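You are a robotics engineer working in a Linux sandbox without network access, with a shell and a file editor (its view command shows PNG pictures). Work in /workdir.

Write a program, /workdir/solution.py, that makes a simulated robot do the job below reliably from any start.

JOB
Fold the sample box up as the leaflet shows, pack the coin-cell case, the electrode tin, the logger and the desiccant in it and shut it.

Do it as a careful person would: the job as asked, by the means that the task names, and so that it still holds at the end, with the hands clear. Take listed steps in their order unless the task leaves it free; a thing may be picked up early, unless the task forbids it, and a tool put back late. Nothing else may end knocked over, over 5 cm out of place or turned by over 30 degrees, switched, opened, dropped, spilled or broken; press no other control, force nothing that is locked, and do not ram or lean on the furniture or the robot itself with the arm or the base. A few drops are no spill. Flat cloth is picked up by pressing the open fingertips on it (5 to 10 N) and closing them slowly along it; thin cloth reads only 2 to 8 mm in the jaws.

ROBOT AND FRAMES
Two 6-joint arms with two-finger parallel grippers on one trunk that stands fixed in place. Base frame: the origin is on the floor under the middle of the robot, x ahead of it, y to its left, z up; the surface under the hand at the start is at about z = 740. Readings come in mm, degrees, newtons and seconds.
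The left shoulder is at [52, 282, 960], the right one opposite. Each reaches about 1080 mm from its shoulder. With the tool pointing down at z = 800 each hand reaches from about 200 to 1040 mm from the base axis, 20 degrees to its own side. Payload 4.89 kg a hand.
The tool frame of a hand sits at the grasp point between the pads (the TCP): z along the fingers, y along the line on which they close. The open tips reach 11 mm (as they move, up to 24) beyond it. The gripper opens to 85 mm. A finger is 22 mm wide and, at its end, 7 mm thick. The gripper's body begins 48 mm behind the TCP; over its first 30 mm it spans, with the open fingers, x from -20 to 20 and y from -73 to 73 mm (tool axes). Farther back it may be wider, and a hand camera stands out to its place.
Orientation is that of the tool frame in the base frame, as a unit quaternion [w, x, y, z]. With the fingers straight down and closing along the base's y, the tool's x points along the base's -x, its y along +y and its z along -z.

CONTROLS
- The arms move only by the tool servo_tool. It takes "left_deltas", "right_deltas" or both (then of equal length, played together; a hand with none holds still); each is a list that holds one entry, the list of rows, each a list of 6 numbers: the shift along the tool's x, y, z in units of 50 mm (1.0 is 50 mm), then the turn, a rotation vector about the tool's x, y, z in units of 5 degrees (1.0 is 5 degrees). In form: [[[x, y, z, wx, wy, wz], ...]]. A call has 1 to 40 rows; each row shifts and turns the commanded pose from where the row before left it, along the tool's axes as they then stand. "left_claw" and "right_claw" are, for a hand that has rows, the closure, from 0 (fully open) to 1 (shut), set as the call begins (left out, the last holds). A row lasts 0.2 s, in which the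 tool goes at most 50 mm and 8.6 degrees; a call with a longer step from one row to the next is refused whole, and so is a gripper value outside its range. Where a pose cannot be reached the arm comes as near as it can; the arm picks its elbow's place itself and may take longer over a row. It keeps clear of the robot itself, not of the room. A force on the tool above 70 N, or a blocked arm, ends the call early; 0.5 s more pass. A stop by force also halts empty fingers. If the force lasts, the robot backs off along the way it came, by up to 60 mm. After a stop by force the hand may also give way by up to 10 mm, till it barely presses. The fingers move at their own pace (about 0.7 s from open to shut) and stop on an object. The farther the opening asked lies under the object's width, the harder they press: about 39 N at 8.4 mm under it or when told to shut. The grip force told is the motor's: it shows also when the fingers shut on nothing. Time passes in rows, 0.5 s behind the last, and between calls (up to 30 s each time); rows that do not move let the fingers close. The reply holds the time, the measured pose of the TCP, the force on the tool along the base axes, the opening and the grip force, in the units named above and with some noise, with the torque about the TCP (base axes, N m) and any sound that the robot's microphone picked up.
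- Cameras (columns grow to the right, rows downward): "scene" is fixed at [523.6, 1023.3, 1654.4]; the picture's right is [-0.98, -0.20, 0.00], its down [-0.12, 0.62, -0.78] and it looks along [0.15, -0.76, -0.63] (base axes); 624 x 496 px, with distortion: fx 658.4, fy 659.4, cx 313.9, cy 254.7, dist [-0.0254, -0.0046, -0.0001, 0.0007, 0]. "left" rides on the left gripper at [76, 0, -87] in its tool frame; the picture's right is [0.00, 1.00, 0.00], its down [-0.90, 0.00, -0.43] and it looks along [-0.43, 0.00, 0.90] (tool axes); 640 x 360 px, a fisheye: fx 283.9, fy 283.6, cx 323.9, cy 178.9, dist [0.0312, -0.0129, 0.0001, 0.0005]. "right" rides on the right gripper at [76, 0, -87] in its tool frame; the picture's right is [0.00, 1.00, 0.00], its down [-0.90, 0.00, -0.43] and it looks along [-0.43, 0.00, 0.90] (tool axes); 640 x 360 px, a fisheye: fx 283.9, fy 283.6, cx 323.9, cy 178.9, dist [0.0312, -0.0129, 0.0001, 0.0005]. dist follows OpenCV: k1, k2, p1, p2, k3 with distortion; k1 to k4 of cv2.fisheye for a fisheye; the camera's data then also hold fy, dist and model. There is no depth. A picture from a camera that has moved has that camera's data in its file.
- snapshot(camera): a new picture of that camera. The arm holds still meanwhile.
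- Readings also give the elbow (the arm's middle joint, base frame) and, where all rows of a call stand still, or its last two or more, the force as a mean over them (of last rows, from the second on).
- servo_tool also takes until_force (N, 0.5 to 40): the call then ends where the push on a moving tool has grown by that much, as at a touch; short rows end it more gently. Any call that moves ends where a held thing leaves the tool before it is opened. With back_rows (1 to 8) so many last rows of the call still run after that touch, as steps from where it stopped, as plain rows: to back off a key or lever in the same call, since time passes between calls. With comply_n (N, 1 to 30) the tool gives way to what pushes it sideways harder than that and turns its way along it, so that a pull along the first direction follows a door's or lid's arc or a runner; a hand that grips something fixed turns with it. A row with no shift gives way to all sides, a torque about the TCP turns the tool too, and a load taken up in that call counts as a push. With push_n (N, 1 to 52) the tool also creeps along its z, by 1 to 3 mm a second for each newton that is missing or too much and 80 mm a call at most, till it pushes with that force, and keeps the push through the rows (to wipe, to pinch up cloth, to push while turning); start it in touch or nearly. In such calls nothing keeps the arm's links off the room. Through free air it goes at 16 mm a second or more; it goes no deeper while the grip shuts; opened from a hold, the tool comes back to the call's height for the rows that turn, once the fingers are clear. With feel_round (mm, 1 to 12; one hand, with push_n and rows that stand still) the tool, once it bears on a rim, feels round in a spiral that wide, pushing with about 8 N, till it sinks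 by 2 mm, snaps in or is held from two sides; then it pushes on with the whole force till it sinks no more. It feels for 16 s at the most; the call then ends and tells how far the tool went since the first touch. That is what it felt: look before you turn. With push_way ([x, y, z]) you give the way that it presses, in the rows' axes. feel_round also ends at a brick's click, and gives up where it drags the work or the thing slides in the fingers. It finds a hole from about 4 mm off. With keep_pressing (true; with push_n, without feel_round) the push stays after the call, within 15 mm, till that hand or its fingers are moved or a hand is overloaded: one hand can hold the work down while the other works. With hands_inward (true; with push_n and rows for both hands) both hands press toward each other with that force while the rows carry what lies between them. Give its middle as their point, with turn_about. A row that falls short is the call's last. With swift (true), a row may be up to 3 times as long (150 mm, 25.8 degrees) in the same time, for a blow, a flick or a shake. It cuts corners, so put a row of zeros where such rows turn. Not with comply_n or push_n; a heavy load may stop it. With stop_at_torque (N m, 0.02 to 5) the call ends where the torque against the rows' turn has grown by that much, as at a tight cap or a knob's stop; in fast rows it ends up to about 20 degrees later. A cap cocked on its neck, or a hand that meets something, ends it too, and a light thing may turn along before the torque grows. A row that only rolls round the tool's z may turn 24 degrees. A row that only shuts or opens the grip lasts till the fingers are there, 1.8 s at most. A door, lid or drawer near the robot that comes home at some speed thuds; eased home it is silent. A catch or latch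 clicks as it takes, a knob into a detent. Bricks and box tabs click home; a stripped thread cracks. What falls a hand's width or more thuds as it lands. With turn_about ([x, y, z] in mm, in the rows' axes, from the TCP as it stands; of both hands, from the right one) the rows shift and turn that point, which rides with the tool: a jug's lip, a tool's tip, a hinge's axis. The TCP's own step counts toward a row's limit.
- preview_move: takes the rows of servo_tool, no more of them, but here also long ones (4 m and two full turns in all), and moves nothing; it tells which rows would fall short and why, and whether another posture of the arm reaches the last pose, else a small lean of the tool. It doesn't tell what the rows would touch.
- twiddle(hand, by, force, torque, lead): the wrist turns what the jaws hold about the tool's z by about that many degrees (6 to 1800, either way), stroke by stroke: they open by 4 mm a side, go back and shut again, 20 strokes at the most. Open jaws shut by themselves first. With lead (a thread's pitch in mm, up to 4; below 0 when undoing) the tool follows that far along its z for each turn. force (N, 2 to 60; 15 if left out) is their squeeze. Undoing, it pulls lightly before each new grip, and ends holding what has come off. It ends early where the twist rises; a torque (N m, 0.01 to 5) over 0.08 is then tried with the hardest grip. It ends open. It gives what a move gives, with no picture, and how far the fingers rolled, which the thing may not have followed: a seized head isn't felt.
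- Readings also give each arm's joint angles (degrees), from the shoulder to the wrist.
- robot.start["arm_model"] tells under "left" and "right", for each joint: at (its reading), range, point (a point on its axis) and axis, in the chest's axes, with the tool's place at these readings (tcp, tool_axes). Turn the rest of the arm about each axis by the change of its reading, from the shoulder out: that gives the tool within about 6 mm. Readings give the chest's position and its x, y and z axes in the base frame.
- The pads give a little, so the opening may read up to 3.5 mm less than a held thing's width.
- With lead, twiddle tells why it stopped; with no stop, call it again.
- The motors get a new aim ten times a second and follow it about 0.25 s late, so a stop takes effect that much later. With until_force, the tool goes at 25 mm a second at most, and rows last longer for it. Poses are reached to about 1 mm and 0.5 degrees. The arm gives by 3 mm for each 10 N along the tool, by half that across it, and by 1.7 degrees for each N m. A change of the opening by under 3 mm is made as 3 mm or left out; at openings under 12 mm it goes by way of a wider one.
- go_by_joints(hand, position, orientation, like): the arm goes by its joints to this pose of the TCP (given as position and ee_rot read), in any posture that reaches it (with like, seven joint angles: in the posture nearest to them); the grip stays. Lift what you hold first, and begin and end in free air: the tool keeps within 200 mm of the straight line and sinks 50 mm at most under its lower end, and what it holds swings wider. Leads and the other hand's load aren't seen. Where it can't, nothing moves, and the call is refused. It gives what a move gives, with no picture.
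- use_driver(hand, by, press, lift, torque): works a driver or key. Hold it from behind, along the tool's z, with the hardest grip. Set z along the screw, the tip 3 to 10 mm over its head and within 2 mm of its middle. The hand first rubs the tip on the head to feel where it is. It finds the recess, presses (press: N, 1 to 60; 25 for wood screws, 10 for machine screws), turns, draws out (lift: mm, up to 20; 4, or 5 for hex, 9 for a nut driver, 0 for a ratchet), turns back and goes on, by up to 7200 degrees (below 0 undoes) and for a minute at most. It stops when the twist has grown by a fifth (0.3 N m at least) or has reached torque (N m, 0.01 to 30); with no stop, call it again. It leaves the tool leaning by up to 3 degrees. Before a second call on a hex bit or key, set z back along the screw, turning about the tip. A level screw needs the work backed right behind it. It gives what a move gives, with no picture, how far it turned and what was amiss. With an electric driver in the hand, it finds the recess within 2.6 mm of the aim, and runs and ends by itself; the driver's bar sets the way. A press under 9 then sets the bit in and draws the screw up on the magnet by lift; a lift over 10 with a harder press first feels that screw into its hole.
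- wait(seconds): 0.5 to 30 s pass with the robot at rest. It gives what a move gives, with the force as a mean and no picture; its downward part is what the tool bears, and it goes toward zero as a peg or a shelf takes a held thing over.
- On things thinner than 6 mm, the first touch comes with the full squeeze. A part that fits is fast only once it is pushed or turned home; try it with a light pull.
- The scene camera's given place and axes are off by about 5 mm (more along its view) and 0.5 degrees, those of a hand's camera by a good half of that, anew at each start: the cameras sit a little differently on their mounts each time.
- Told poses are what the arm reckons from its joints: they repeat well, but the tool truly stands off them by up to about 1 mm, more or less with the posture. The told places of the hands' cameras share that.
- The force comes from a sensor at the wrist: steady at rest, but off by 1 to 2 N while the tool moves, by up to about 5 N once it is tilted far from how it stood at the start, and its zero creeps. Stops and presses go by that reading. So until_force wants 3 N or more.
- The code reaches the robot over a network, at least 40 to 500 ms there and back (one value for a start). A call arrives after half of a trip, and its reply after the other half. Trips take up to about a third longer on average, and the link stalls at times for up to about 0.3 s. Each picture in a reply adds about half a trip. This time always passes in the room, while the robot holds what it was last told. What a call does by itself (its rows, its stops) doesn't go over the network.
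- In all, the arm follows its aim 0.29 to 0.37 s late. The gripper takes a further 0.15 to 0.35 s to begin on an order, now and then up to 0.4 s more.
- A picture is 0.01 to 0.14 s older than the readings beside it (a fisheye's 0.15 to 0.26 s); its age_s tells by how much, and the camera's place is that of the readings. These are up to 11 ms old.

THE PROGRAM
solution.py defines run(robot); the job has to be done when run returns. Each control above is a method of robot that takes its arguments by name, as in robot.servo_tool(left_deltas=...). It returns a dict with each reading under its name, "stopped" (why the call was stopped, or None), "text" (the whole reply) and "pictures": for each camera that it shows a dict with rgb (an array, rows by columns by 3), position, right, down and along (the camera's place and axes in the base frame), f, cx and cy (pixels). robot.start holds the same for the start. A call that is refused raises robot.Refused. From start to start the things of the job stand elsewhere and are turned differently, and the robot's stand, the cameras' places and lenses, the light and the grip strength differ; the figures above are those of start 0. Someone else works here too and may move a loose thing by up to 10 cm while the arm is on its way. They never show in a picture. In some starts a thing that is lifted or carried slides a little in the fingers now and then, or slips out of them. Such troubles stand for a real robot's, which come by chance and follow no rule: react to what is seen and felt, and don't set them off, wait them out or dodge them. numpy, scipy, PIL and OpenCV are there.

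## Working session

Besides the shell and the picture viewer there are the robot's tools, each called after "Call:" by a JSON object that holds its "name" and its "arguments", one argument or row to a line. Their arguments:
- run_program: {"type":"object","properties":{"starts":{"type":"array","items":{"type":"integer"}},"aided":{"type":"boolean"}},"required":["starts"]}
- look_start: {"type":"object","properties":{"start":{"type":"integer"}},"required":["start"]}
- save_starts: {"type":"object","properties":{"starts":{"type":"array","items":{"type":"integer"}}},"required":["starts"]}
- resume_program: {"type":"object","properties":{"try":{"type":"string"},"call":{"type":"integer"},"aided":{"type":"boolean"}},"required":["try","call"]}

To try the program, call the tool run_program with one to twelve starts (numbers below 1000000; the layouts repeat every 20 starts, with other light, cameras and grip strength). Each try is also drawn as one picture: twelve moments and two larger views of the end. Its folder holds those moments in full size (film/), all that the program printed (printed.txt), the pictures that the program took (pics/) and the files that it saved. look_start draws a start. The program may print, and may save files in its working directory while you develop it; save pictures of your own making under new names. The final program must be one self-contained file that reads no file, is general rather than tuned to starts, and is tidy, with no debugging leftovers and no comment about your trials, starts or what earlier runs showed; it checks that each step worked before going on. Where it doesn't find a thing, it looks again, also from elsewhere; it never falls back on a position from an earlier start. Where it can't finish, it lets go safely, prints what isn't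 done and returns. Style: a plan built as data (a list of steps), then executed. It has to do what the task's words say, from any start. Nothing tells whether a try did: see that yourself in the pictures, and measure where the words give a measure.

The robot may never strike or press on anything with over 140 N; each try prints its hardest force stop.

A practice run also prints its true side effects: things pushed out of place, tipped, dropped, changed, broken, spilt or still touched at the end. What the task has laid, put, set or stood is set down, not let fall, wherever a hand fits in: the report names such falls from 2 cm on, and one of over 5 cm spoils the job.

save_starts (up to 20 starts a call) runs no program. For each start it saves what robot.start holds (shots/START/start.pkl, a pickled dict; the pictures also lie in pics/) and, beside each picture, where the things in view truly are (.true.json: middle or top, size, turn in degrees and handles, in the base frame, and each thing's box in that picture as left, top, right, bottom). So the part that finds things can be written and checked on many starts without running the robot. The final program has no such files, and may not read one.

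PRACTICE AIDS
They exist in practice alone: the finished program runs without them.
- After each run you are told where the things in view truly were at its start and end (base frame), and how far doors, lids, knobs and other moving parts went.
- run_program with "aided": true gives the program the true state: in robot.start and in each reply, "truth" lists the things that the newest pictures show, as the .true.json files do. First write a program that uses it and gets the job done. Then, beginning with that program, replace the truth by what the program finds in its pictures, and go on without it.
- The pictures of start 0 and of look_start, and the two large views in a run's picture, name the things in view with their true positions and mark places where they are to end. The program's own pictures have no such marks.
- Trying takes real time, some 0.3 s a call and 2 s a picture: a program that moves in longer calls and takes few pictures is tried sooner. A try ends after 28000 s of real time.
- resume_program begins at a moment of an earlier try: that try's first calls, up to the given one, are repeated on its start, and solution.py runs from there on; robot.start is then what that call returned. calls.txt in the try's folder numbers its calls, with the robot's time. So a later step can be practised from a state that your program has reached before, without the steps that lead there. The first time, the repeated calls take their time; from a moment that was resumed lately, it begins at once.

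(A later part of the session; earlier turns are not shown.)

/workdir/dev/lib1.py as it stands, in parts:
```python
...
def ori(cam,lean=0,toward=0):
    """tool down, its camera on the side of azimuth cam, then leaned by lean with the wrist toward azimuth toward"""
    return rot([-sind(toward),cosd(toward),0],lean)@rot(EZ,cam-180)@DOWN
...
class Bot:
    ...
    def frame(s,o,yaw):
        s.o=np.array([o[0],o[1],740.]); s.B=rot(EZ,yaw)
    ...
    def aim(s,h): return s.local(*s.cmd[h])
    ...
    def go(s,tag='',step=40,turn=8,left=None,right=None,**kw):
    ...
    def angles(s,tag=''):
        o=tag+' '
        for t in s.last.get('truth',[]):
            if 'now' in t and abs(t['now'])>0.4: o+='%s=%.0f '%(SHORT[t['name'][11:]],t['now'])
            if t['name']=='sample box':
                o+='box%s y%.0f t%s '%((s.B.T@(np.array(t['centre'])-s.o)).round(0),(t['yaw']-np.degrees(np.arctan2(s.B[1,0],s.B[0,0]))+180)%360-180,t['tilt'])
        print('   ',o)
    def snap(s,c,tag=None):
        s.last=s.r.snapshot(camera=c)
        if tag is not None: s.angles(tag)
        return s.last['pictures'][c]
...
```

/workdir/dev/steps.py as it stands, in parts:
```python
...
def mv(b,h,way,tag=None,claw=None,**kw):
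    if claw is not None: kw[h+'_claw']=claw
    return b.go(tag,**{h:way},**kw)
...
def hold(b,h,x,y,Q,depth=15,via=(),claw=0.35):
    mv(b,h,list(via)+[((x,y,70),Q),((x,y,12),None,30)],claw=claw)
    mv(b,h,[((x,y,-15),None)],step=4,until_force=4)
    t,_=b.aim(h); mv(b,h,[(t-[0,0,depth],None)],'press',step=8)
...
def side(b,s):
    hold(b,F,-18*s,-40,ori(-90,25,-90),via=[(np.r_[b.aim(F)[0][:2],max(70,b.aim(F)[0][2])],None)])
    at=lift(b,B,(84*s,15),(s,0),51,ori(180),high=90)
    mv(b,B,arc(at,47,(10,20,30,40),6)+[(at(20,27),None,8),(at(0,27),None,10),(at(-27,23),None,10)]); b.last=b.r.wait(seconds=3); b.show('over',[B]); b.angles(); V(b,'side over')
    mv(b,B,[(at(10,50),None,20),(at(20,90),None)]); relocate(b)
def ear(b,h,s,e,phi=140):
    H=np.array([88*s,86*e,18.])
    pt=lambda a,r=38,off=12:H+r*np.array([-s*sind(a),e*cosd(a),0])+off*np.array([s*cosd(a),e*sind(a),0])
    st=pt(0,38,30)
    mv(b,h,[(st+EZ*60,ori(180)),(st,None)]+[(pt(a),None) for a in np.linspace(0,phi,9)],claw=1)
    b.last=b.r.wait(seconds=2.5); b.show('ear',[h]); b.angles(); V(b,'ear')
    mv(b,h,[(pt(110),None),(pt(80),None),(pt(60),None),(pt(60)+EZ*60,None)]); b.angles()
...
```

```bash
cd /workdir; cat dev/steps.py; cat dev/t5.py; cat dev/runmock.py
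```

```text
F,B='right','left'
def V(b,tag,eye=(-350,-450,450),at=(0,0,30)):
    if hasattr(b.r,'view'): b.r.view(b.o+b.B@eye,b.o+b.B@at,tag=tag)
def mv(b,h,way,tag=None,claw=None,**kw):
    if claw is not None: kw[h+'_claw']=claw
    return b.go(tag,**{h:way},**kw)
def still(b,h,n): return [(b.aim(h)[0],None)]*n
def hold(b,h,x,y,Q,depth=15,via=(),claw=0.35):
    mv(b,h,list(via)+[((x,y,70),Q),((x,y,12),None,30)],claw=claw)
    mv(b,h,[((x,y,-15),None)],step=4,until_force=4)
    t,_=b.aim(h); mv(b,h,[(t-[0,0,depth],None)],'press',step=8)
def relocate(b):
    b.angles(); b.true_frame()
def lift(b,h,hinge,out,r,Q,bite=5,angles=(10,20,30,40),high=70):
    """returns a function that turns (out, up) into a tip position"""
    hinge=np.array([*hinge,0.]); out=np.array([*out,0.])
    at=lambda u,z:hinge+out*(u+11)+EZ*z
    mv(b,h,[(at(r+8,high),Q),(at(r+8,8),None),(at(r+6,-2),None,5),(at(r-bite,-2),None,4)],'bite',claw=1)
    mv(b,h,arc(at,r-bite,angles,2),'arc'); b.angles()
    z=b.aim(h)[0][2]
    mv(b,h,[(at(r+7,z),None,20),(at(r+7,3),None,20)]); b.angles('rest')
    return at
def arc(at,r,angles,low): return [(at(r*cosd(a),max(r*sind(a)-low,3 if low>2 else -2)),None) for a in angles]
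def side(b,s):
    hold(b,F,-18*s,-40,ori(-90,25,-90),via=[(np.r_[b.aim(F)[0][:2],max(70,b.aim(F)[0][2])],None)])
    at=lift(b,B,(84*s,15),(s,0),51,ori(180),high=90)
    mv(b,B,arc(at,47,(10,20,30,40),6)+[(at(20,27),None,8),(at(0,27),None,10),(at(-27,23),None,10)]); b.last=b.r.wait(seconds=3); b.show('over',[B]); b.angles(); V(b,'side over')
    mv(b,B,[(at(10,50),None,20),(at(20,90),None)]); relocate(b)
def ear(b,h,s,e,phi=140):
    H=np.array([88*s,86*e,18.])
    pt=lambda a,r=38,off=12:H+r*np.array([-s*sind(a),e*cosd(a),0])+off*np.array([s*cosd(a),e*sind(a),0])
    st=pt(0,38,30)
    mv(b,h,[(st+EZ*60,ori(180)),(st,None)]+[(pt(a),None) for a in np.linspace(0,phi,9)],claw=1)
    b.last=b.r.wait(seconds=2.5); b.show('ear',[h]); b.angles(); V(b,'ear')
    mv(b,h,[(pt(110),None),(pt(80),None),(pt(60),None),(pt(60)+EZ*60,None)]); b.angles()
def back_ears(b):
    mv(b,F,[(b.aim(F)[0]+[0,0,30],None)])
    for s in (1,-1): pass
def front(b):
    at=lift(b,F,(0,-89),(0,-1),106,ori(-90),bite=4.5,angles=(6,12,18,24,30,36))
    mv(b,F,arc(at,101,(8,14,20,26,33,40,48,56),14),'arc'); b.angles(); V(b,'front arc',(-500,-200,250))
    mv(b,F,[(at(25,80),None,12),(at(0,82),None,10)],'up'); b.angles(); V(b,'front up',(-500,-200,250))
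    mv(b,F,[(at(-20,82),None,10),(at(-40,65),None,10),(at(-48,50),None,10),(at(-48,38),None,10)],'roll'); b.last=b.r.wait(seconds=2); b.angles(); V(b,'roll',(-500,-200,250))
    mv(b,F,[(at(-40,70),None,15),(at(0,110),None,20),(at(40,125),None,20)],'off'); relocate(b); V(b,'off',(-500,-200,250))
def pinch(b):
    Q=ori(180); c=-85.6
    mv(b,F,[((0,c-62,95),Q)],claw=0); V(b,'pre',(-500,-200,250))
    mv(b,F,[((0,c-30,70),None),((0,c-5,42),None),((0,c-5,16),None)],'down',step=10); b.angles(); V(b,'down',(-500,-200,250))
    mv(b,F,[((0,c,14),None)]*3,'half',claw=0.5); b.angles(); V(b,'half',(-500,-200,250))
    mv(b,F,[((0,c,14),None)]*4,'shut',claw=1); b.angles(); V(b,'shut',(-500,-200,250)); print(b.last[F+'_finger_gap'])
    mv(b,F,[((0,c,14),None)]*3+[((0,c,80),None)],claw=0.6); b.angles(); V(b,'done',(-500,-200,250))
def run(robot):
    b=Bot(robot); b.frame([535.3,-11.9],-0.5)
    b.snap('right')
    side(b,1); side(b,-1)
    ear(b,B,-1,1); ear(b,B,1,1)
    b.go(None,right=[(b.aim(F)[0]+[0,0,90],None),((0,-200,100),ori(180))])
    relocate(b)
    hold(b,B,0,25,ori(90,20,90))
    ear(b,F,-1,-1); ear(b,F,1,-1); relocate(b)
    front(b); pinch(b)
import sys,time,mock
src=''.join(open(f).read() for f in sys.argv[1:])
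g={}; exec(compile(src,'sol','exec'),g)
t=time.time(); r=mock.Robot(**g.get('MOCK',{}))
try: g['run'](r)
finally:
    print('sim',round(r.d.time,1),'calls',r.calls,'real',round(time.time()-t,1))
    if r.frames: r.sheet('../pics/mock.png')
```

```bash
cd /workdir; cat dev/mock.py; cat dev/cam.py
```

```text
"""Own rough model of the blank and two floating grippers, for checking paths."""
import numpy as np, mujoco, cv2
from scipy.spatial.transform import Rotation as Rot
T=2.8
def mirror(p): return [(-x,y) for x,y in p]
def rect(x0,x1,y0,y1): return [(x0,y0),(x1,y0),(x1,y1),(x0,y1)]
ear=[(87.5,87.5),(133,87.5),(133,126),(123,144.5),(87.5,144.5)]
wing=[(81.5,148.5),(92,153),(104,164),(114,180),(121.5,194),(121.5,286),(81.5,302)]
PANELS={ # name: parent, pivot, axis, length, polygons
 'right side':(None,(84,0),(0,-1,0),172,[rect(85.5,135,-86,86)]),
 'left side':(None,(-84,0),(0,1,0),172,[rect(-135,-85.5,-86,86)]),
 'right back ear':('right side',(110,85.8),(1,0,0),46,[ear]),
 'left back ear':('left side',(-110,85.8),(1,0,0),46,[mirror(ear)]),
 'right front ear':('right side',(110,-85.8),(-1,0,0),46,[[(x,-y) for x,y in ear]]),
 'left front ear':('left side',(-110,-85.8),(-1,0,0),46,[[(-x,-y) for x,y in ear]]),
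 'front wall':(None,(0,-89),(-1,0,0),168,[rect(-84,84,-140,-89)]),
 'wall top':('front wall',(0,-140),(-1,0,0),162,[rect(-81,81,-146.7,-140)]),
 'inner wall':('wall top',(0,-146.7),(-1,0,0),162,[[(-81,-146.7),(81,-146.7),(78,-195),(-78,-195)]]),
 'back wall':(None,(0,89),(1,0,0),168,[rect(-84,84,89,140.3)]),
 'lid':('back wall',(0,140.3),(1,0,0),160,[rect(-80,80,140.3,308.2)]),
 'lid flap':('lid',(0,308.2),(1,0,0),148,[[(-74,309.5),(74,309.5),(63,351),(-63,351)]]),
 'right lid wing':('lid',(79.6,224),(0,-1,0),154,[wing]),
 'left lid wing':('lid',(-79.6,224),(0,1,0),154,[mirror(wing)]),
}
ITEMS={'coin-cell case':(75,51,17),'electrode tin':(53,53,18),'logger':(66,34,16),'desiccant':(50,36,17)}
def tipz(gap): return np.interp(gap,[0,15,30,42,55,70,85],[23.8,23.8,23.2,22,20,16.3,11])
def build(box,items,mu):
    meshes=[]
    def geoms(name,polys,piv):
        s=''
        for i,p in enumerate(polys):
            v=[((x-piv[0])/1e3,(y-piv[1])/1e3,z/1e3) for x,y in p for z in (-T/2,T/2)]
            n=name.replace(' ','_')+str(i)
            meshes.append('<mesh name="%s" vertex="%s"/>'%(n,' '.join('%g %g %g'%q for q in v)))
            s+='<geom type="mesh" mesh="%s" density="190" friction="0.4" rgba=".8 .6 .35 1"/>'%n
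        return s
    def kids(par,pp):
        s=''
        for n,(p,piv,ax,L,polys) in PANELS.items():
            if p==par:
                s+='<body name="%s" pos="%g %g 0"><joint name="%s" axis="%g %g %g" armature="3e-5" damping="0.003" stiffness="1" range="-100 178"/>'%(n,(piv[0]-pp[0])/1e3,(piv[1]-pp[1])/1e3,n,*ax)+geoms(n,polys,piv)+kids(n,piv)+'</body>'
        return s
    b='<body name="box" pos="%g %g %g" euler="0 0 %g"><freejoint/><inertial pos="0 0 0" mass="0.03" diaginertia="1e-4 1e-4 2e-4"/>'%(box[0]/1e3,box[1]/1e3,.74+T/2e3,box[2])+geoms('base',[rect(-84,84,-89,89)],(0,0))+kids(None,(0,0))+'</body>'
    for n,(x,y,a) in items.items():
        s=np.array(ITEMS[n])/2e3
        g='type="cylinder" size="%g %g"'%(s[0],s[2]) if 'tin' in n else 'type="box" size="%g %g %g"'%tuple(s)
        b+='<body name="%s" pos="%g %g %g" euler="0 0 %g"><freejoint/><geom %s mass="0.03" friction="0.4" rgba=".2 .7 .3 1"/></body>'%(n,x/1e3,y/1e3,.74+s[2],a,g)
    for h,col in (('left','.3 .3 .6 1'),('right','.6 .25 .25 1')):
        ct='contype="2" conaffinity="1" rgba="%s" mass="0"'%col
        b+='<body name="%s" gravcomp="1"><joint name="%s" type="free" stiffness="2700" damping="60"/><inertial pos="0 0 0" mass="1" diaginertia="1 1 1"/>'%(h,h)
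        for n,t,sz,ps in (('palm','box',(18,24,16),(0,0,-65)),('body','box',(19,42,12),(0,0,-84)),('cyl','cylinder',(39,70),(0,0,-168)),('block','box',(12,18,19),(-44,0,-101)),('cam','box',(17,20,16),(79,0,-98))):
            b+='<geom name="%s_%s" type="%s" size="%s" pos="%s" friction="0.5" %s/>'%(h,n,t,' '.join('%g'%(v/1e3) for v in sz),' '.join('%g'%(v/1e3) for v in ps),ct)
        for sg in (1,-1):
            f='%s%d'%(h,sg)
            b+='<body name="%s" gravcomp="1"><joint name="%s" type="slide" axis="0 %d 0" damping="60" range="0 0.0426"/><joint name="%sz" type="slide" axis="0 0 1" stiffness="40000" damping="100"/><inertial pos="0 0 0" mass="0.2" diaginertia="1e-4 1e-4 1e-4"/>'%(f,f,sg,f)
            for n,sz,ps,fr in (('pad',(11,3.5,18.75),(0,3.5,-18.75),mu),('back',(10,3,17),(0,10,-23),.5),('kn',(13,13,5),(0,18,-48),.5),('link',(17,5,28),(0,45,-70),.5),('in',(18,5,28),(0,10,-75),.5)):
                b+='<geom name="%s_%s" type="box" size="%s" pos="%g %g %g" friction="%g" %s/>'%(f,n,' '.join('%g'%(v/1e3) for v in sz),ps[0]/1e3,sg*ps[1]/1e3,ps[2]/1e3,fr,ct)
            b+='</body>'
        b+='</body>'
    eq=''.join('<joint joint1="%s1" joint2="%s-1" solref="0.004 1"/>'%(h,h) for h in ('left','right'))
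    act=''.join('<position joint="%s%d" kp="9000" forcerange="-39 39"/>'%(h,s) for h in ('left','right') for s in (1,-1))
    ex='<exclude body1="front wall" body2="inner wall"/>'+''.join('<exclude body1="box" body2="%s"/>'%n for n in ())
    return '''<mujoco><option timestep="0.002" integrator="implicitfast" cone="elliptic" impratio="20" noslip_iterations="2"><flag midphase="disable"/></option>
<default><geom solref="0.004 1" solimp="0.97 0.995 0.001"/></default><asset>%s</asset>
<worldbody><geom name="table" type="plane" size="2 2 .1" pos="0 0 .74" friction="0.4" rgba=".4 .5 .6 1"/>%s</worldbody><equality>%s</equality><actuator>%s</actuator><contact>%s</contact></mujoco>'''%(''.join(meshes),b,eq,act,ex)
DOWN=np.array([[-1.,0,0],[0,1,0],[0,0,-1]])
class Refused(Exception): pass
class Robot:
    Refused=Refused
    def __init__(s,box=(535,-12,-0.5),items={},mu=0.8,fset=0.65,T0=1.25):
        s.m=m=mujoco.MjModel.from_xml_string(build(box,items,mu)); s.d=d=mujoco.MjData(m)
        s.ga={h:m.joint(h+'1').qposadr[0] for h in ('left','right')}; s.drawn={}; s.items=items; m.geom_sameframe[:]=0; s.fset=fset
        s.names=list(PANELS); s.jid=np.array([m.joint(n).id for n in s.names]); s.qa=m.jnt_qposadr[s.jid]
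        s.Ty=np.array([PANELS[n][3] for n in s.names])*T0*1e-3
        s.mx=np.zeros(len(s.names)); s.rest=np.zeros(len(s.names)); s.latched=False
        s.cmd={'left':(np.array([600.,250,1000]),DOWN),'right':(np.array([600.,-250,1000]),DOWN)}
        s.gap={'left':85.,'right':85.}; s.want=dict(s.gap); s.hits={}; s.frames=[]; s.calls=0
        for h in s.cmd:
            s.aim(h,*s.cmd[h]); a=m.joint(h).qposadr[0]; d.qpos[a:a+7]=m.qpos_spring[a:a+7]
            for sg in (1,-1): d.joint('%s%d'%(h,sg)).qpos=0.0425; d.joint('%s%dz'%(h,sg)).qpos=0.011
        s.hand={h:{g for g in range(m.ngeom) if (m.geom(g).name or '').startswith(h)} for h in s.cmd}
        s.tick(); s.start=s.reply(None)
    def aim(s,h,p,R):
        a=s.m.joint(h).qposadr[0]; q=Rot.from_matrix(R).as_quat(); s.m.qpos_spring[a:a+7]=np.r_[p/1e3,q[3],q[:3]]
    def tick(s,dt=0.01):
        m,d=s.m,s.d
        th=np.degrees(d.qpos[s.qa]); s.mx=np.maximum(s.mx,th)
        s.rest=np.maximum(s.rest,(s.fset-0.11)*np.maximum(s.mx-11,0))
        s.rest+=np.maximum(s.fset*(th-11)-s.rest,0)*dt/3
        m.jnt_stiffness[s.jid]=s.Ty/np.radians(np.maximum(s.mx-s.rest,10)); m.qpos_spring[s.qa]=np.radians(s.rest)
        i=s.names.index('front wall')
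        if not s.latched and th[i]>86 and th[i+1]+th[i+2]>176: s.latched=True; s.sound=True
        if s.latched: m.jnt_stiffness[s.jid[i:i+3]]=20; m.qpos_spring[s.qa[i:i+3]]=np.pi/2
        for k,h in enumerate(('left','right')):
            s.gap[h]+=np.clip(s.want[h]-s.gap[h],-120*dt,120*dt); d.ctrl[2*k:2*k+2]=s.gap[h]/2e3
            g=d.qpos[s.ga[h]]*2e3
            if abs(g-s.drawn.get(h,-9))<0.3: continue
            s.drawn[h]=g
            for sg in (1,-1):
                f='%s%d'%(h,sg); m.qpos_spring[m.joint(f+'z').qposadr[0]]=tipz(g)/1e3
                for n,a,b in (('link',(24,-50),(np.interp(g,[0,42,85],[56,62,63])-g/2,np.interp(g,[0,42,85],[-63,-75,-87])-tipz(g))),('in',(7,-47),(13-g/2,-80-tipz(g)))):
                    a,b=np.array(a,float),np.array(b,float); G=m.geom(f+'_'+n); c=(a+b)/2e3
                    G.pos[1:]=sg*c[0],c[1]; an=np.arctan2(b[0]-a[0],a[1]-b[1])*sg; G.quat[:]=np.cos(an/2),np.sin(an/2),0,0; G.size[2]=np.linalg.norm(b-a)/2e3
        mujoco.mj_step(m,d,int(round(dt*500)))
    def force(s,h):
        a=s.m.joint(h).qposadr[0]; v=s.m.joint(h).dofadr[0]
        return s.d.qfrc_constraint[v:v+3].copy()
    def note(s):
        f=np.zeros(6); G=s.d.contact.geom
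        for i in np.nonzero((s.m.geom_contype[G]==2).any(1))[0]:
            c=s.d.contact[int(i)]; i=int(i)
            for a,b in ((c.geom1,c.geom2),(c.geom2,c.geom1)):
                n=s.m.geom(a).name
                if n.startswith(('left','right')):
                    mujoco.mj_contactForce(s.m,s.d,i,f)
                    k=n[0]+':'+n.split('_')[1]+'>'+(s.m.body(s.m.geom_bodyid[b]).name.replace('world','table'))
                    if f[0]>0.3: s.hits[k]=max(s.hits.get(k,0),f[0])
    def reply(s,stopped):
        d=s.d; r={'stopped':stopped,'time':round(d.time,1),'pictures':{}}
        for h in s.cmd:
            r[h+'_position']=list(d.body(h).xpos*1e3); r[h+'_ee_rot']=list(d.body(h).xquat); r[h+'_contact_force']=list(s.force(h)); r[h+'_finger_gap']=d.joint(h+'1').qpos[0]*2e3
            r[h+'_grip_force']=abs(d.actuator_force[0 if h=='left' else 2]); r[h+'_torque']=[0,0,0]
        def yaw(b): R=b.xmat.reshape(3,3); return np.degrees(np.arctan2(R[1,0],R[0,0]))
        b=d.body('box'); r['truth']=[{'name':'sample box','centre':list(b.xpos*1e3),'yaw':yaw(b),'tilt':round(np.degrees(np.arccos(min(1,b.xmat[8]))))}]
        r['truth']+=[{'name':'sample box '+n,'now':np.degrees(d.qpos[a])} for n,a in zip(s.names,s.qa)]
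        r['truth']+=[{'name':n,'centre':list(d.body(n).xpos*1e3),'yaw':yaw(d.body(n))} for n in s.items]
        r['text']='time\n'+' '.join('%s:%.0f'%kv for kv in s.hits.items() if ':pad>' not in kv[0] and ':back>' not in kv[0] or kv[1]>25); s.hits={}
        if getattr(s,'sound',0): r['text']+=' sound: click'; s.sound=False
        s.calls+=1
        return r
    def idle(s,t):
        for i in range(int(t*100)):
            s.tick()
            if i%10==0: s.note()
    def wait(s,seconds): s.idle(seconds); return s.reply(None)
    def snapshot(s,camera): s.idle(.1); r=s.reply(None); r['pictures'][camera]=None; return r
    def servo_tool(s,left_deltas=None,right_deltas=None,left_claw=None,right_claw=None,until_force=None,**kw):
        rows={h:v[0] for h,v in (('left',left_deltas),('right',right_deltas)) if v}
        for h,c in (('left',left_claw),('right',right_claw)):
            if c is not None: s.want[h]=85*(1-c) if c<1 else -9
        f0={h:s.force(h) for h in rows}; stop=None
        for i in range(len(next(iter(rows.values())))):
            n=20; st={h:s.cmd[h] for h in rows}
            for h in rows:
                r=np.array(rows[h][i]); assert np.linalg.norm(r[:3])<=1.0001 and np.linalg.norm(r[3:])*5<=8.61 or np.linalg.norm(r[3:5])<1e-6 and abs(r[5])*5<=24 and np.linalg.norm(r[:3])<1e-6,r
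                if until_force: n=max(n,int(np.linalg.norm(r[:3])*200))
            for k in range(1,n+1):
                for h in rows:
                    r=np.array(rows[h][i])*k/n; p,R=st[h]
                    s.cmd[h]=(p+R@r[:3]*50,R@Rot.from_rotvec(np.radians(r[3:]*5)).as_matrix()); s.aim(h,*s.cmd[h])
                s.tick()
                if k%5==0: s.note()
                for h in rows:
                    if until_force and np.any(rows[h][i]) and np.linalg.norm(s.force(h)-f0[h])>until_force: stop='stopped: the force on the tool changed by as much as was asked'
                    elif np.linalg.norm(s.force(h))>70 and k%5==0: stop='stopped: FORCE'
                    if stop: s.cmd[h]=(s.d.body(h).xpos*1e3,s.cmd[h][1]); s.aim(h,*s.cmd[h]); break
                if stop: break
            if stop: break
        s.idle(0.9)
        return s.reply(stop)
    def view(s,eye,at,W=400,H=320,f=None,tag=''):
        eye,at=np.array(eye,float),np.array(at,float); z=at-eye; f=f or np.linalg.norm(z)*W/420; z/=np.linalg.norm(z); x=np.cross(z,[0,0,1]); x/=np.linalg.norm(x); y=np.cross(z,x)
        C=np.array([x,y,z]); zb=np.zeros((H,W)); gid=np.zeros((H,W),int); im=np.zeros((H,W,3))+[.4,.5,.6]; m,d=s.m,s.d
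        u,v=np.meshgrid((np.arange(W)-W/2)/f,(np.arange(H)-H/2)/f)
        from scipy.spatial import ConvexHull
        for g in range(1,m.ngeom):
            t=m.geom_type[g]; sz=m.geom_size[g]
            if t==6: V=np.array([[a,b,c] for a in (-1,1) for b in (-1,1) for c in (-1,1)])*sz
            elif t==5: V=np.array([[sz[0]*np.cos(a),sz[0]*np.sin(a),c*sz[1]] for a in np.arange(12)*np.pi/6 for c in (-1,1)])
            else: k=m.geom_dataid[g]; V=m.mesh_vert[m.mesh_vertadr[k]:][:m.mesh_vertnum[k]].astype(float)
            P=((V@d.geom_xmat[g].reshape(3,3).T+d.geom_xpos[g])*1e3-eye)@C.T
            if P[:,2].min()<20: continue
            hull=ConvexHull(P); uv=np.round((P[:,:2]/P[:,2:]*f+[W/2,H/2])*16).astype(np.int32)
            for tri,e in zip(hull.simplices,hull.equations):
                if e[3]<=0: continue
                mk=np.zeros((H,W),np.uint8); cv2.fillConvexPoly(mk,uv[tri],1,8,4); i=np.nonzero(mk)
                iz=np.minimum(-(e[0]*u[i]+e[1]*v[i]+e[2])/e[3],1/P[tri,2].min()); ok=iz>zb[i]; i=(i[0][ok],i[1][ok])
                zb[i]=iz[ok]; gid[i]=g; im[i]=m.geom_rgba[g][:3]*(0.5+0.5*abs((C.T@e[:3])@np.array([.3,.45,.84])))
        im[1:][gid[1:]!=gid[:-1]]*=.5; im[:,1:][gid[:,1:]!=gid[:,:-1]]*=.5
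        im=(im*255).astype(np.uint8); cv2.putText(im,tag,(4,14),0,.45,(255,255,0),1); s.frames.append(im)
    def sheet(s,path,n=4):
        fr=s.frames+[s.frames[0]*0]*(-len(s.frames)%n)
        cv2.imwrite(path,np.vstack([np.hstack(fr[i:i+n]) for i in range(0,len(fr),n)])[...,::-1])
def project(pic,P):
    P=np.asarray(P,float); d=P-np.asarray(pic['position'])
    x,y,z=d@np.asarray(pic['right']),d@np.asarray(pic['down']),d@np.asarray(pic['along'])
    k=pic['dist']
    if pic['model']=='fisheye':
        r=np.hypot(x,y)+1e-9; th=np.arctan2(r,z); t2=th*th
        s=th*(1+t2*(k[0]+t2*(k[1]+t2*(k[2]+t2*k[3]))))/r
        a,b=x*s,y*s
        bad=th>1.25
    else:
        bad=z<1; z=np.maximum(z,1); a,b=x/z,y/z; r2=a*a+b*b
        bad=bad|(r2>1.2)
        s=1+r2*(k[0]+r2*(k[1]+r2*k[4]))
        a,b=a*s+2*k[2]*a*b+k[3]*(r2+2*a*a), b*s+k[2]*(r2+2*b*b)+2*k[3]*a*b
    uv=np.stack([pic['f']*a+pic['cx'],pic['fy']*b+pic['cy']],-1)
    uv[bad]=-100
    return uv
def rectify(pic,o,u,v,ur,vr,res=0.5,interp=cv2.INTER_CUBIC):
    U,V=np.meshgrid(np.arange(ur[0],ur[1],res),np.arange(vr[0],vr[1],res))
    P=np.asarray(o)+U[...,None]*np.asarray(u)+V[...,None]*np.asarray(v)
    uv=project(pic,P).astype(np.float32)
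    return cv2.remap(np.ascontiguousarray(pic['rgb']),uv[...,0],uv[...,1],interp)
def loadpic(path):
    from PIL import Image
    p=json.load(open(path[:-4]+'.json')); p['rgb']=np.array(Image.open(path).convert('RGB')); return p
def grid(im,ur,vr,res,st=50,full=False):
    im=im.copy(); H,W=im.shape[:2]
    ov=im.copy()
    for x in range(int(np.ceil(ur[0]/st))*st,ur[1],st):
        c=int((x-ur[0])/res); cv2.line(ov,(c,0),(c,H if full else 12),(255,255,0),1); cv2.putText(im,str(x),(c+2,24),0,0.4,(255,0,0),1)
    for x in range(int(np.ceil(vr[0]/st))*st,vr[1],st):
        c=int((x-vr[0])/res); cv2.line(ov,(0,c),(W if full else 12,c),(255,255,0),1); cv2.putText(im,str(x),(2,c-2),0,0.4,(255,0,0),1)
    return cv2.addWeighted(im,0.7,ov,0.3,0)
```

View /workdir/start0/pics/000_scene.png

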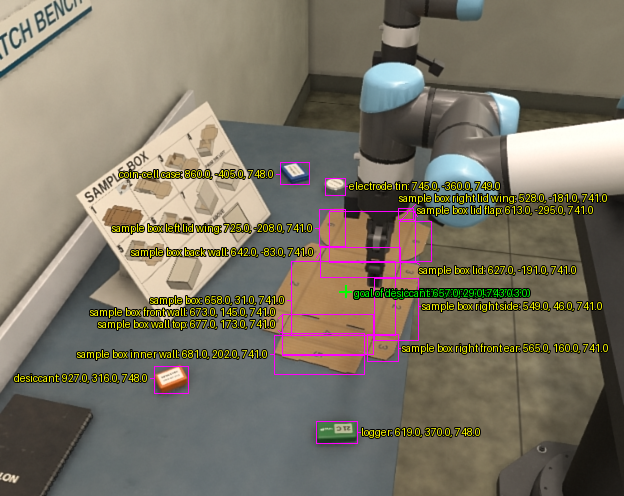

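```bash
cd /workdir; ls pics; ls runs/013_start12 runs/013_start12/*/ | head -60; cat dev/trueposes.json | head -c 1500; cat shots/12/pics/000_scene.true.json | head -c 5000
```

```text
a.png
blank0.png
blank1.png
leaf.png
leaf0.png
m0.png
m12.png
m16.png
m4.png
m8.png
mock.png
runs/013_start12:
calls.txt
film
film.png
pics
printed.txt
solution.py

runs/013_start12/film/:
00_0s.png
01_6s.png
02_13s.png
03_13s.png
04_18s.png
05_26s.png
06_39s.png
07_64s.png
08_77s.png
09_77s.png
10_85s.png
11_85s.png

runs/013_start12/pics/:
011_right.json
011_right.png
[[657.64, 31.27, 172.127], [483.17, -145.49, -9.868], [684.73, 108.27, -25.282], [604.04, 27.02, 179.153], [640.64, -40.92, 8.689], [754.76, -60.26, -26.986], [785.66, -38.92, 179.003], [549.6, 126.75, 159.868], [560.21, -33.83, -29.058], [711.0, -141.91, 2.352], [584.93, 15.71, 44.865], [655.02, 29.09, 29.502], [535.34, -11.9, -0.487], [643.74, 5.64, 22.061], [644.94, 81.11, 8.06], [594.93, 39.72, -27.152], [623.14, 7.6, 25.272], [553.12, 49.2, 30.243], [697.9, -115.08, 17.595], [800.06, 36.1, -11.992]]{"time_s": 0.0, "things": [{"name": "sample box", "centre": [535.0, -12.0, 741.0], "size": [168.0, 178.0, 3.0], "yaw": -1.0, "tilt": 0, "foot_top_z": [740.0, 743.0], "box": [319, 261, 413, 323]}, {"name": "coin-cell case", "centre": [697.0, -307.0, 748.0], "size": [75.0, 51.0, 17.0], "yaw": 79.0, "tilt": 0, "foot_top_z": [740.0, 757.0]}, {"name": "sample box inside", "top": [535.0, -10.0, 743.0], "size": [141.0, 141.0], "yaw": -1.0}, {"name": "electrode tin", "centre": [610.0, -288.0, 749.0], "size": [53.0, 53.0, 18.0], "yaw": 47.0, "tilt": 0, "foot_top_z": [740.0, 758.0]}, {"name": "logger", "centre": [853.0, 273.0, 748.0], "size": [66.0, 34.0, 16.0], "yaw": 90.0, "tilt": 0, "foot_top_z": [740.0, 756.0], "box": [190, 272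, 217, 292]}, {"name": "desiccant", "centre": [751.0, 183.0, 748.0], "size": [50.0, 36.0, 17.0], "yaw": 65.0, "tilt": 0, "foot_top_z": [740.0, 757.0], "box": [244, 276, 266, 292]}, {"name": "sample box right front ear", "centre": [644.0, -128.0, 741.0], "handles": [[639.0, -150.0, 741.0]], "moves": "turns", "axis": [-1.0, 0.01, 0.0], "pivot": [645.0, -98.0, 741.0], "now": -0.0, "shut_open": [90.0, 0.0], "box": [351, 246, 378, 261]}, {"name": "sample box right lid wing", "centre": [637.0, 215.0, 741.0], "handles": [[652.0, 227.0, 741.0]], "moves": "turns", "axis": [-0.01, -1.0, 0.0], "pivot": [617.0, 212.0, 741.0], "now": 0.0, "shut_open": [90.0, 0.0], "box": [252, 300, 304, 331]}, {"name": "sample box inner wall", "centre": [534.0, -184.0, 741.0], "handles": [[534.0, -201.0, 741.0]], "moves": "turns", "axis": [-1.0, 0.01, 0.0], "pivot": [534.0, -159.0, 741.0], "now": -0.0, "shut_open": [90.0, 0.0], "box": [379, 245, 436, 278]}, {"name": "sample box lid", "centre": [537.0, 213.0, 741.0], "moves": "turns", "axis": [1.0, -0.01, 0.0], "pivot": [537.0, 128.0, 741.0], "now": 0.0, "shut_open": [90.0, 0.0], "box": [255, 300, 351, 368]}, {"name": "sample box right back ear", "centre": [646.0, 102.0, 741.0], "handles": [[642.0, 124.0, 741.0]], "moves": "turns", "axis": [1.0, -0.01, 0.0], "pivot": [646.0, 73.0, 741.0], "now": 0.0, "shut_open": [90.0, 0.0], "box": [293, 281, 319, 300]}, {"name": "sample box wall top", "centre": [534.0, -155.0, 741.0], "moves": "turns", "axis": [-1.0, 0.01, 0.0], "pivot": [534.0, -152.0, 741.0], "now": -0.0, "shut_open": [90.0, 0.0], "box": [378, 252, 426, 280]}, {"name": "sample box back wall", "centre": [536.0, 103.0, 741.0], "moves": "turns", "axis": [1.0, -0.01, 0.0], "pivot": [536.0, 77.0, 741.0], "now": -0.0, "shut_open": [90.0, 0.0], "box": [305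, 290, 367, 333]}, {"name": "sample box lid flap", "centre": [538.0, 318.0, 741.0], "handles": [[538.0, 331.0, 741.0]], "moves": "turns", "axis": [1.0, -0.01, 0.0], "pivot": [538.0, 296.0, 741.0], "now": 0.0, "shut_open": [90.0, 0.0], "box": [247, 334, 300, 374]}, {"name": "sample box front wall", "centre": [534.0, -126.0, 741.0], "moves": "turns", "axis": [-1.0, 0.01, 0.0], "pivot": [535.0, -101.0, 741.0], "now": -0.0, "shut_open": [90.0, 0.0], "box": [365, 252, 426, 289]}, {"name": "sample box left lid wing", "centre": [438.0, 217.0, 741.0], "handles": [[423.0, 229.0, 741.0]], "moves": "turns", "axis": [0.01, 1.0, 0.0], "pivot": [458.0, 213.0, 741.0], "now": 0.0, "shut_open": [90.0, 0.0], "box": [303, 333, 353, 373]}]}
```

View /workdir/pics/leaf.png

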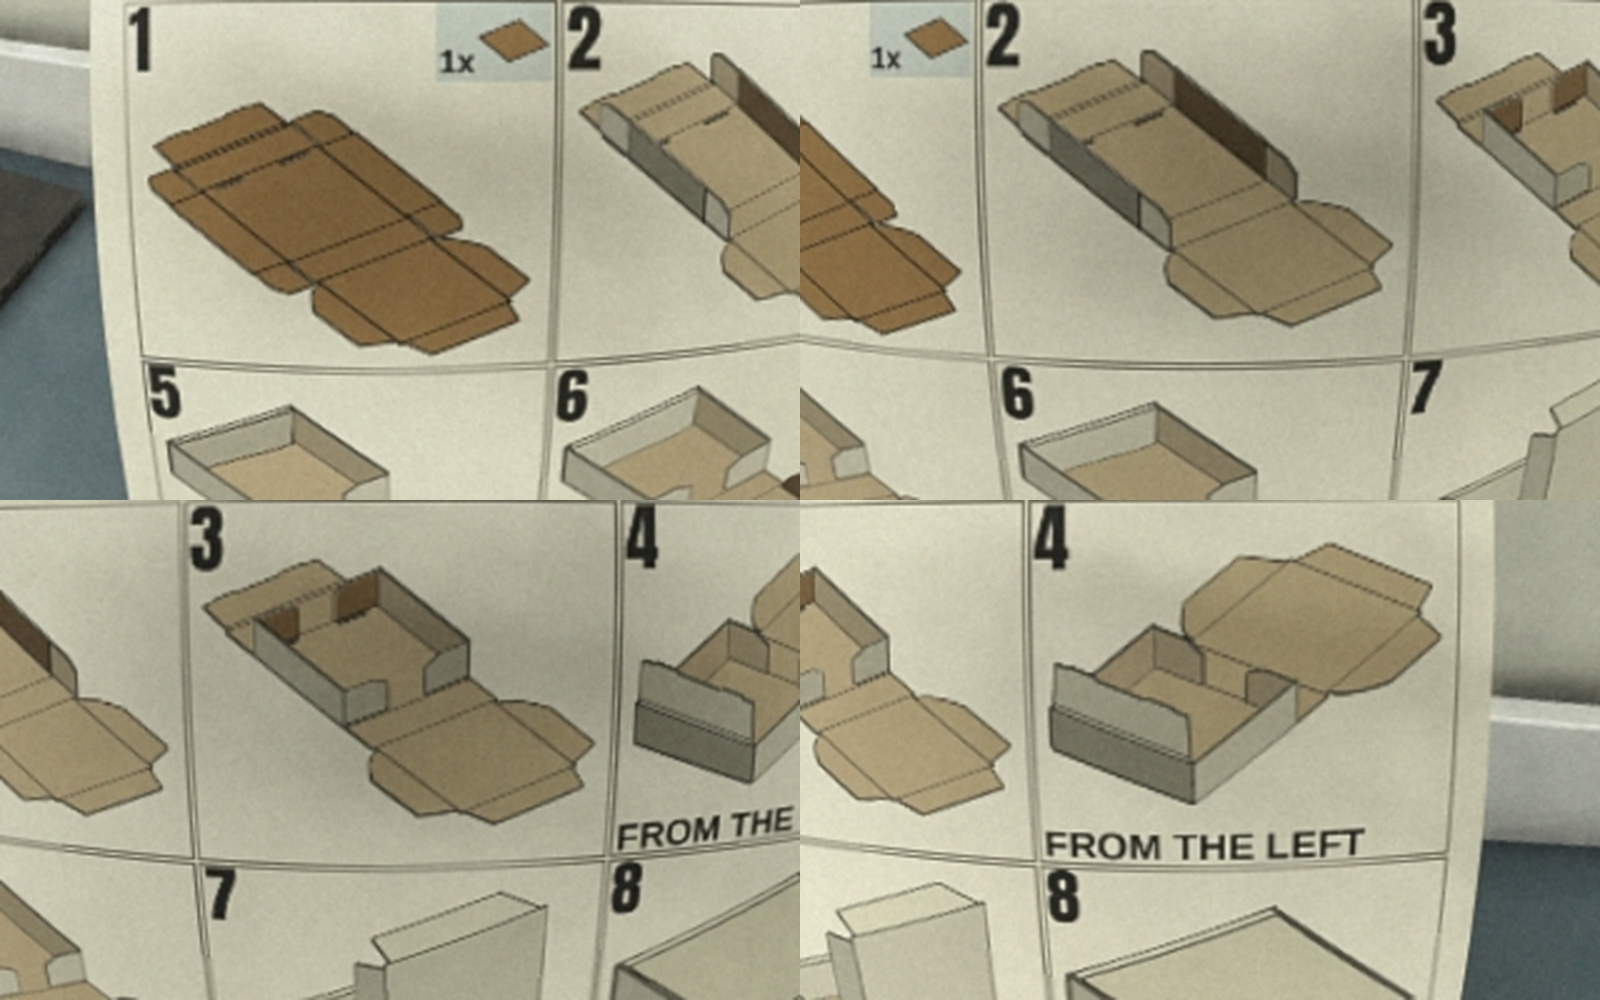

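View /workdir/pics/blank1.png

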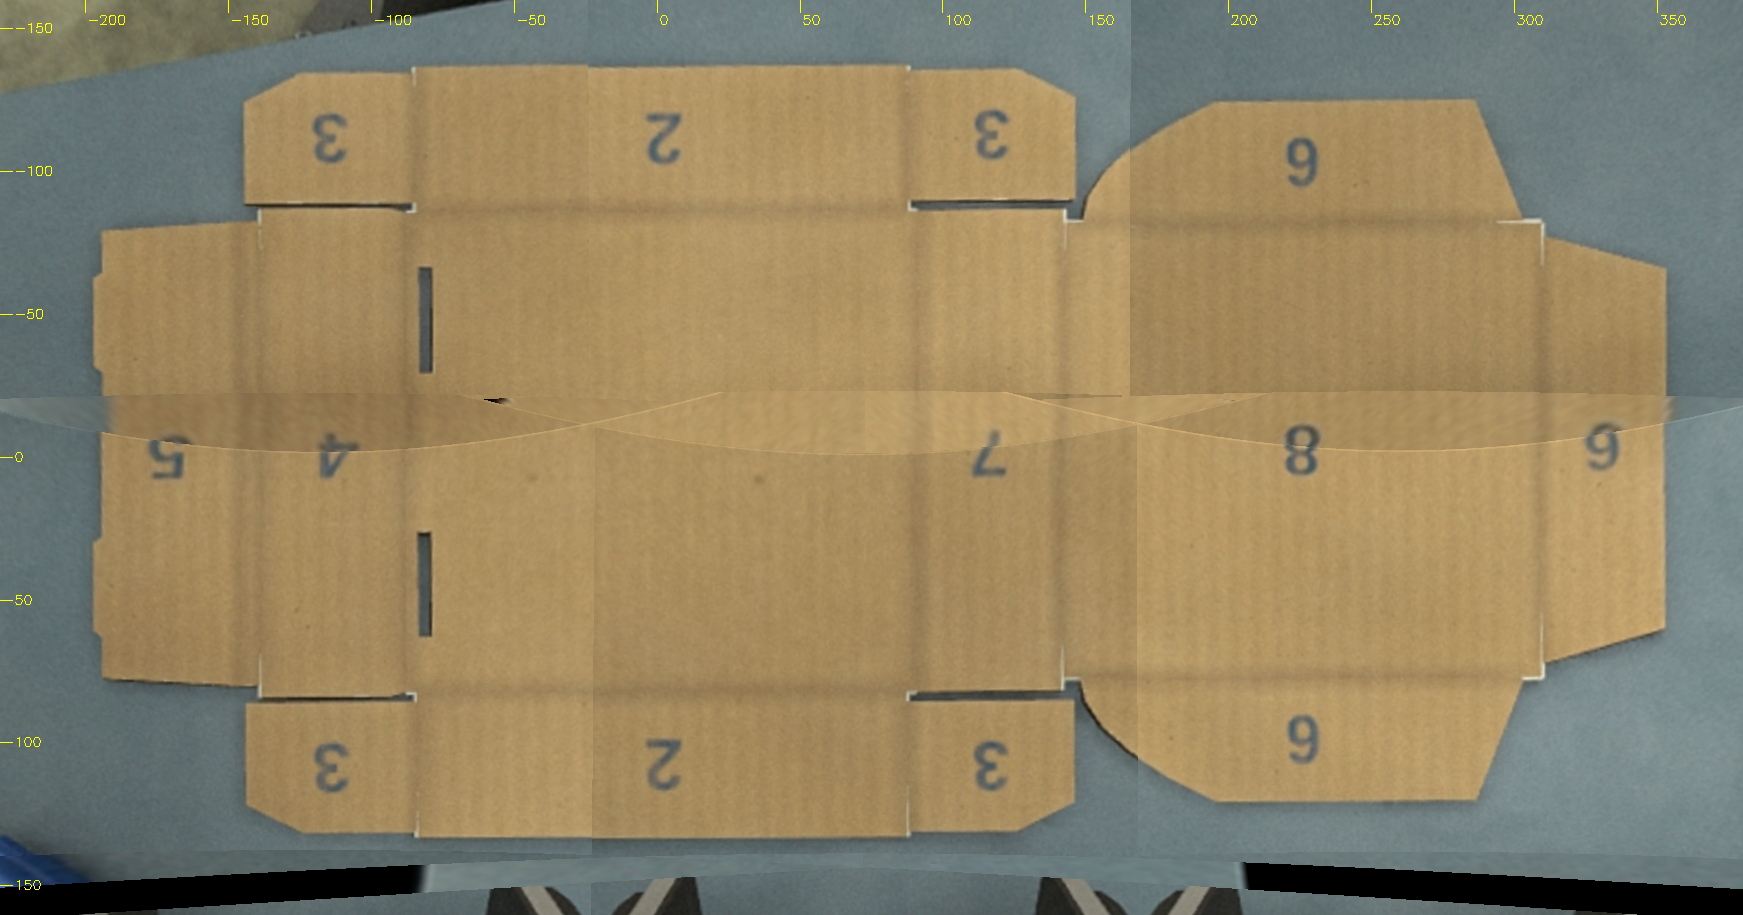

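```bash
cd /workdir/dev; cat > t6.py <<'E'
POSES=%s
def begin(robot):
    b=Bot(robot)
    t=[t for t in b.last['truth'] if t['name']=='sample box'][0]
    p=min(POSES,key=lambda p:np.hypot(p[0]-t['centre'][0],p[1]-t['centre'][1])); b.frame(p[:2],p[2]); return b
def relocate(b): b.angles()
def run(robot):
    b=begin(robot)
    b.snap('right')
    side(b,1); side(b,-1)
    b.snap('scene','sides')
    ear(b,B,-1,1); ear(b,B,1,1)
    b.go(None,right=[(b.aim(F)[0]+[0,0,90],None),((0,-200,100),ori(180))])
    b.snap('right','back ears')
    hold(b,B,0,25,ori(90,20,90))
    ear(b,F,-1,-1); ear(b,F,1,-1)
    mv(b,F,[((0,-214,70),ori(-90))]); b.snap('right','front ears')
E
python3 - <<'E'
s=open('t6.py').read()%open('trueposes.json').read()
open('t6.py','w').write(s)
E
python3 runmock.py lib1.py steps.py t6.py | tail -22; cat lib1.py steps.py t6.py > ../solution.py
```

```text
     box[1. 0. 1.] y-0 t0 RS=79 LS=36 FW=0 
    rest box[-0. -1.  1.] y0 t0 RS=79 LS=14 
over |l [-69.2  15.3  25.3] e[-1.2  0.3  2.3] a0.0 F[-7.8 -2.5  1.7]  
     box[ 2. -1.  1.] y-0 t0 RS=79 LS=137 LBE=-1 LFE=-1 
     box[-0. -4.  1.] y1 t0 RS=79 LS=78 
    sides box[-1. -4.  1.] y1 t0 RS=78 LS=78 
ear |l [-54.2  65.1  18.1] F[0.7 1.1 0.6]  
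     box[-4. -9.  1.] y4 t0 RS=79 LS=79 LBE=121 
     box[ -4. -10.   1.] y5 t0 RS=79 LS=78 LBE=71 
ear |l [53.8 64.9 18.3] F[-1.6  1.7 -0.5]  
     box[ -5. -12.   1.] y5 t0 RS=72 LS=78 RBE=150 LBE=71 
     box[ -5. -12.   1.] y5 t0 RS=79 LS=79 RBE=86 LBE=71 
    back ears box[ -4. -13.   1.] y5 t0 RS=79 LS=78 RBE=86 LBE=71 
press |l [-0.1 24.   2.3] e[-0.1 -1.  14.3] a0.0 F[ 0.1 -0.6 40. ]  
ear |r [-54.  -64.6  18.1] F[ 1.1 -0.1  0.4]  
     box[-6. -6.  1.] y4 t0 RS=79 LS=74 RBE=86 LBE=71 LFE=148 BW=0 LID=-0 
     box[-6. -6.  1.] y4 t0 RS=79 LS=79 RBE=86 LBE=71 LFE=85 
ear |r [ 54.  -64.9  18.1] F[-1.5 -0.6  1.1]  
     box[-7. -2.  1.] y4 t0 RS=73 LS=79 RBE=86 LBE=71 RFE=144 LFE=85 
     box[-7. -2.  1.] y4 t0 RS=79 LS=79 RBE=86 LBE=71 RFE=83 LFE=85 
    front ears box[-7. -1.  1.] y4 t0 RS=79 LS=79 RBE=86 LBE=71 RFE=83 LFE=85 
sim 90.3 calls 40 real 18.7
```

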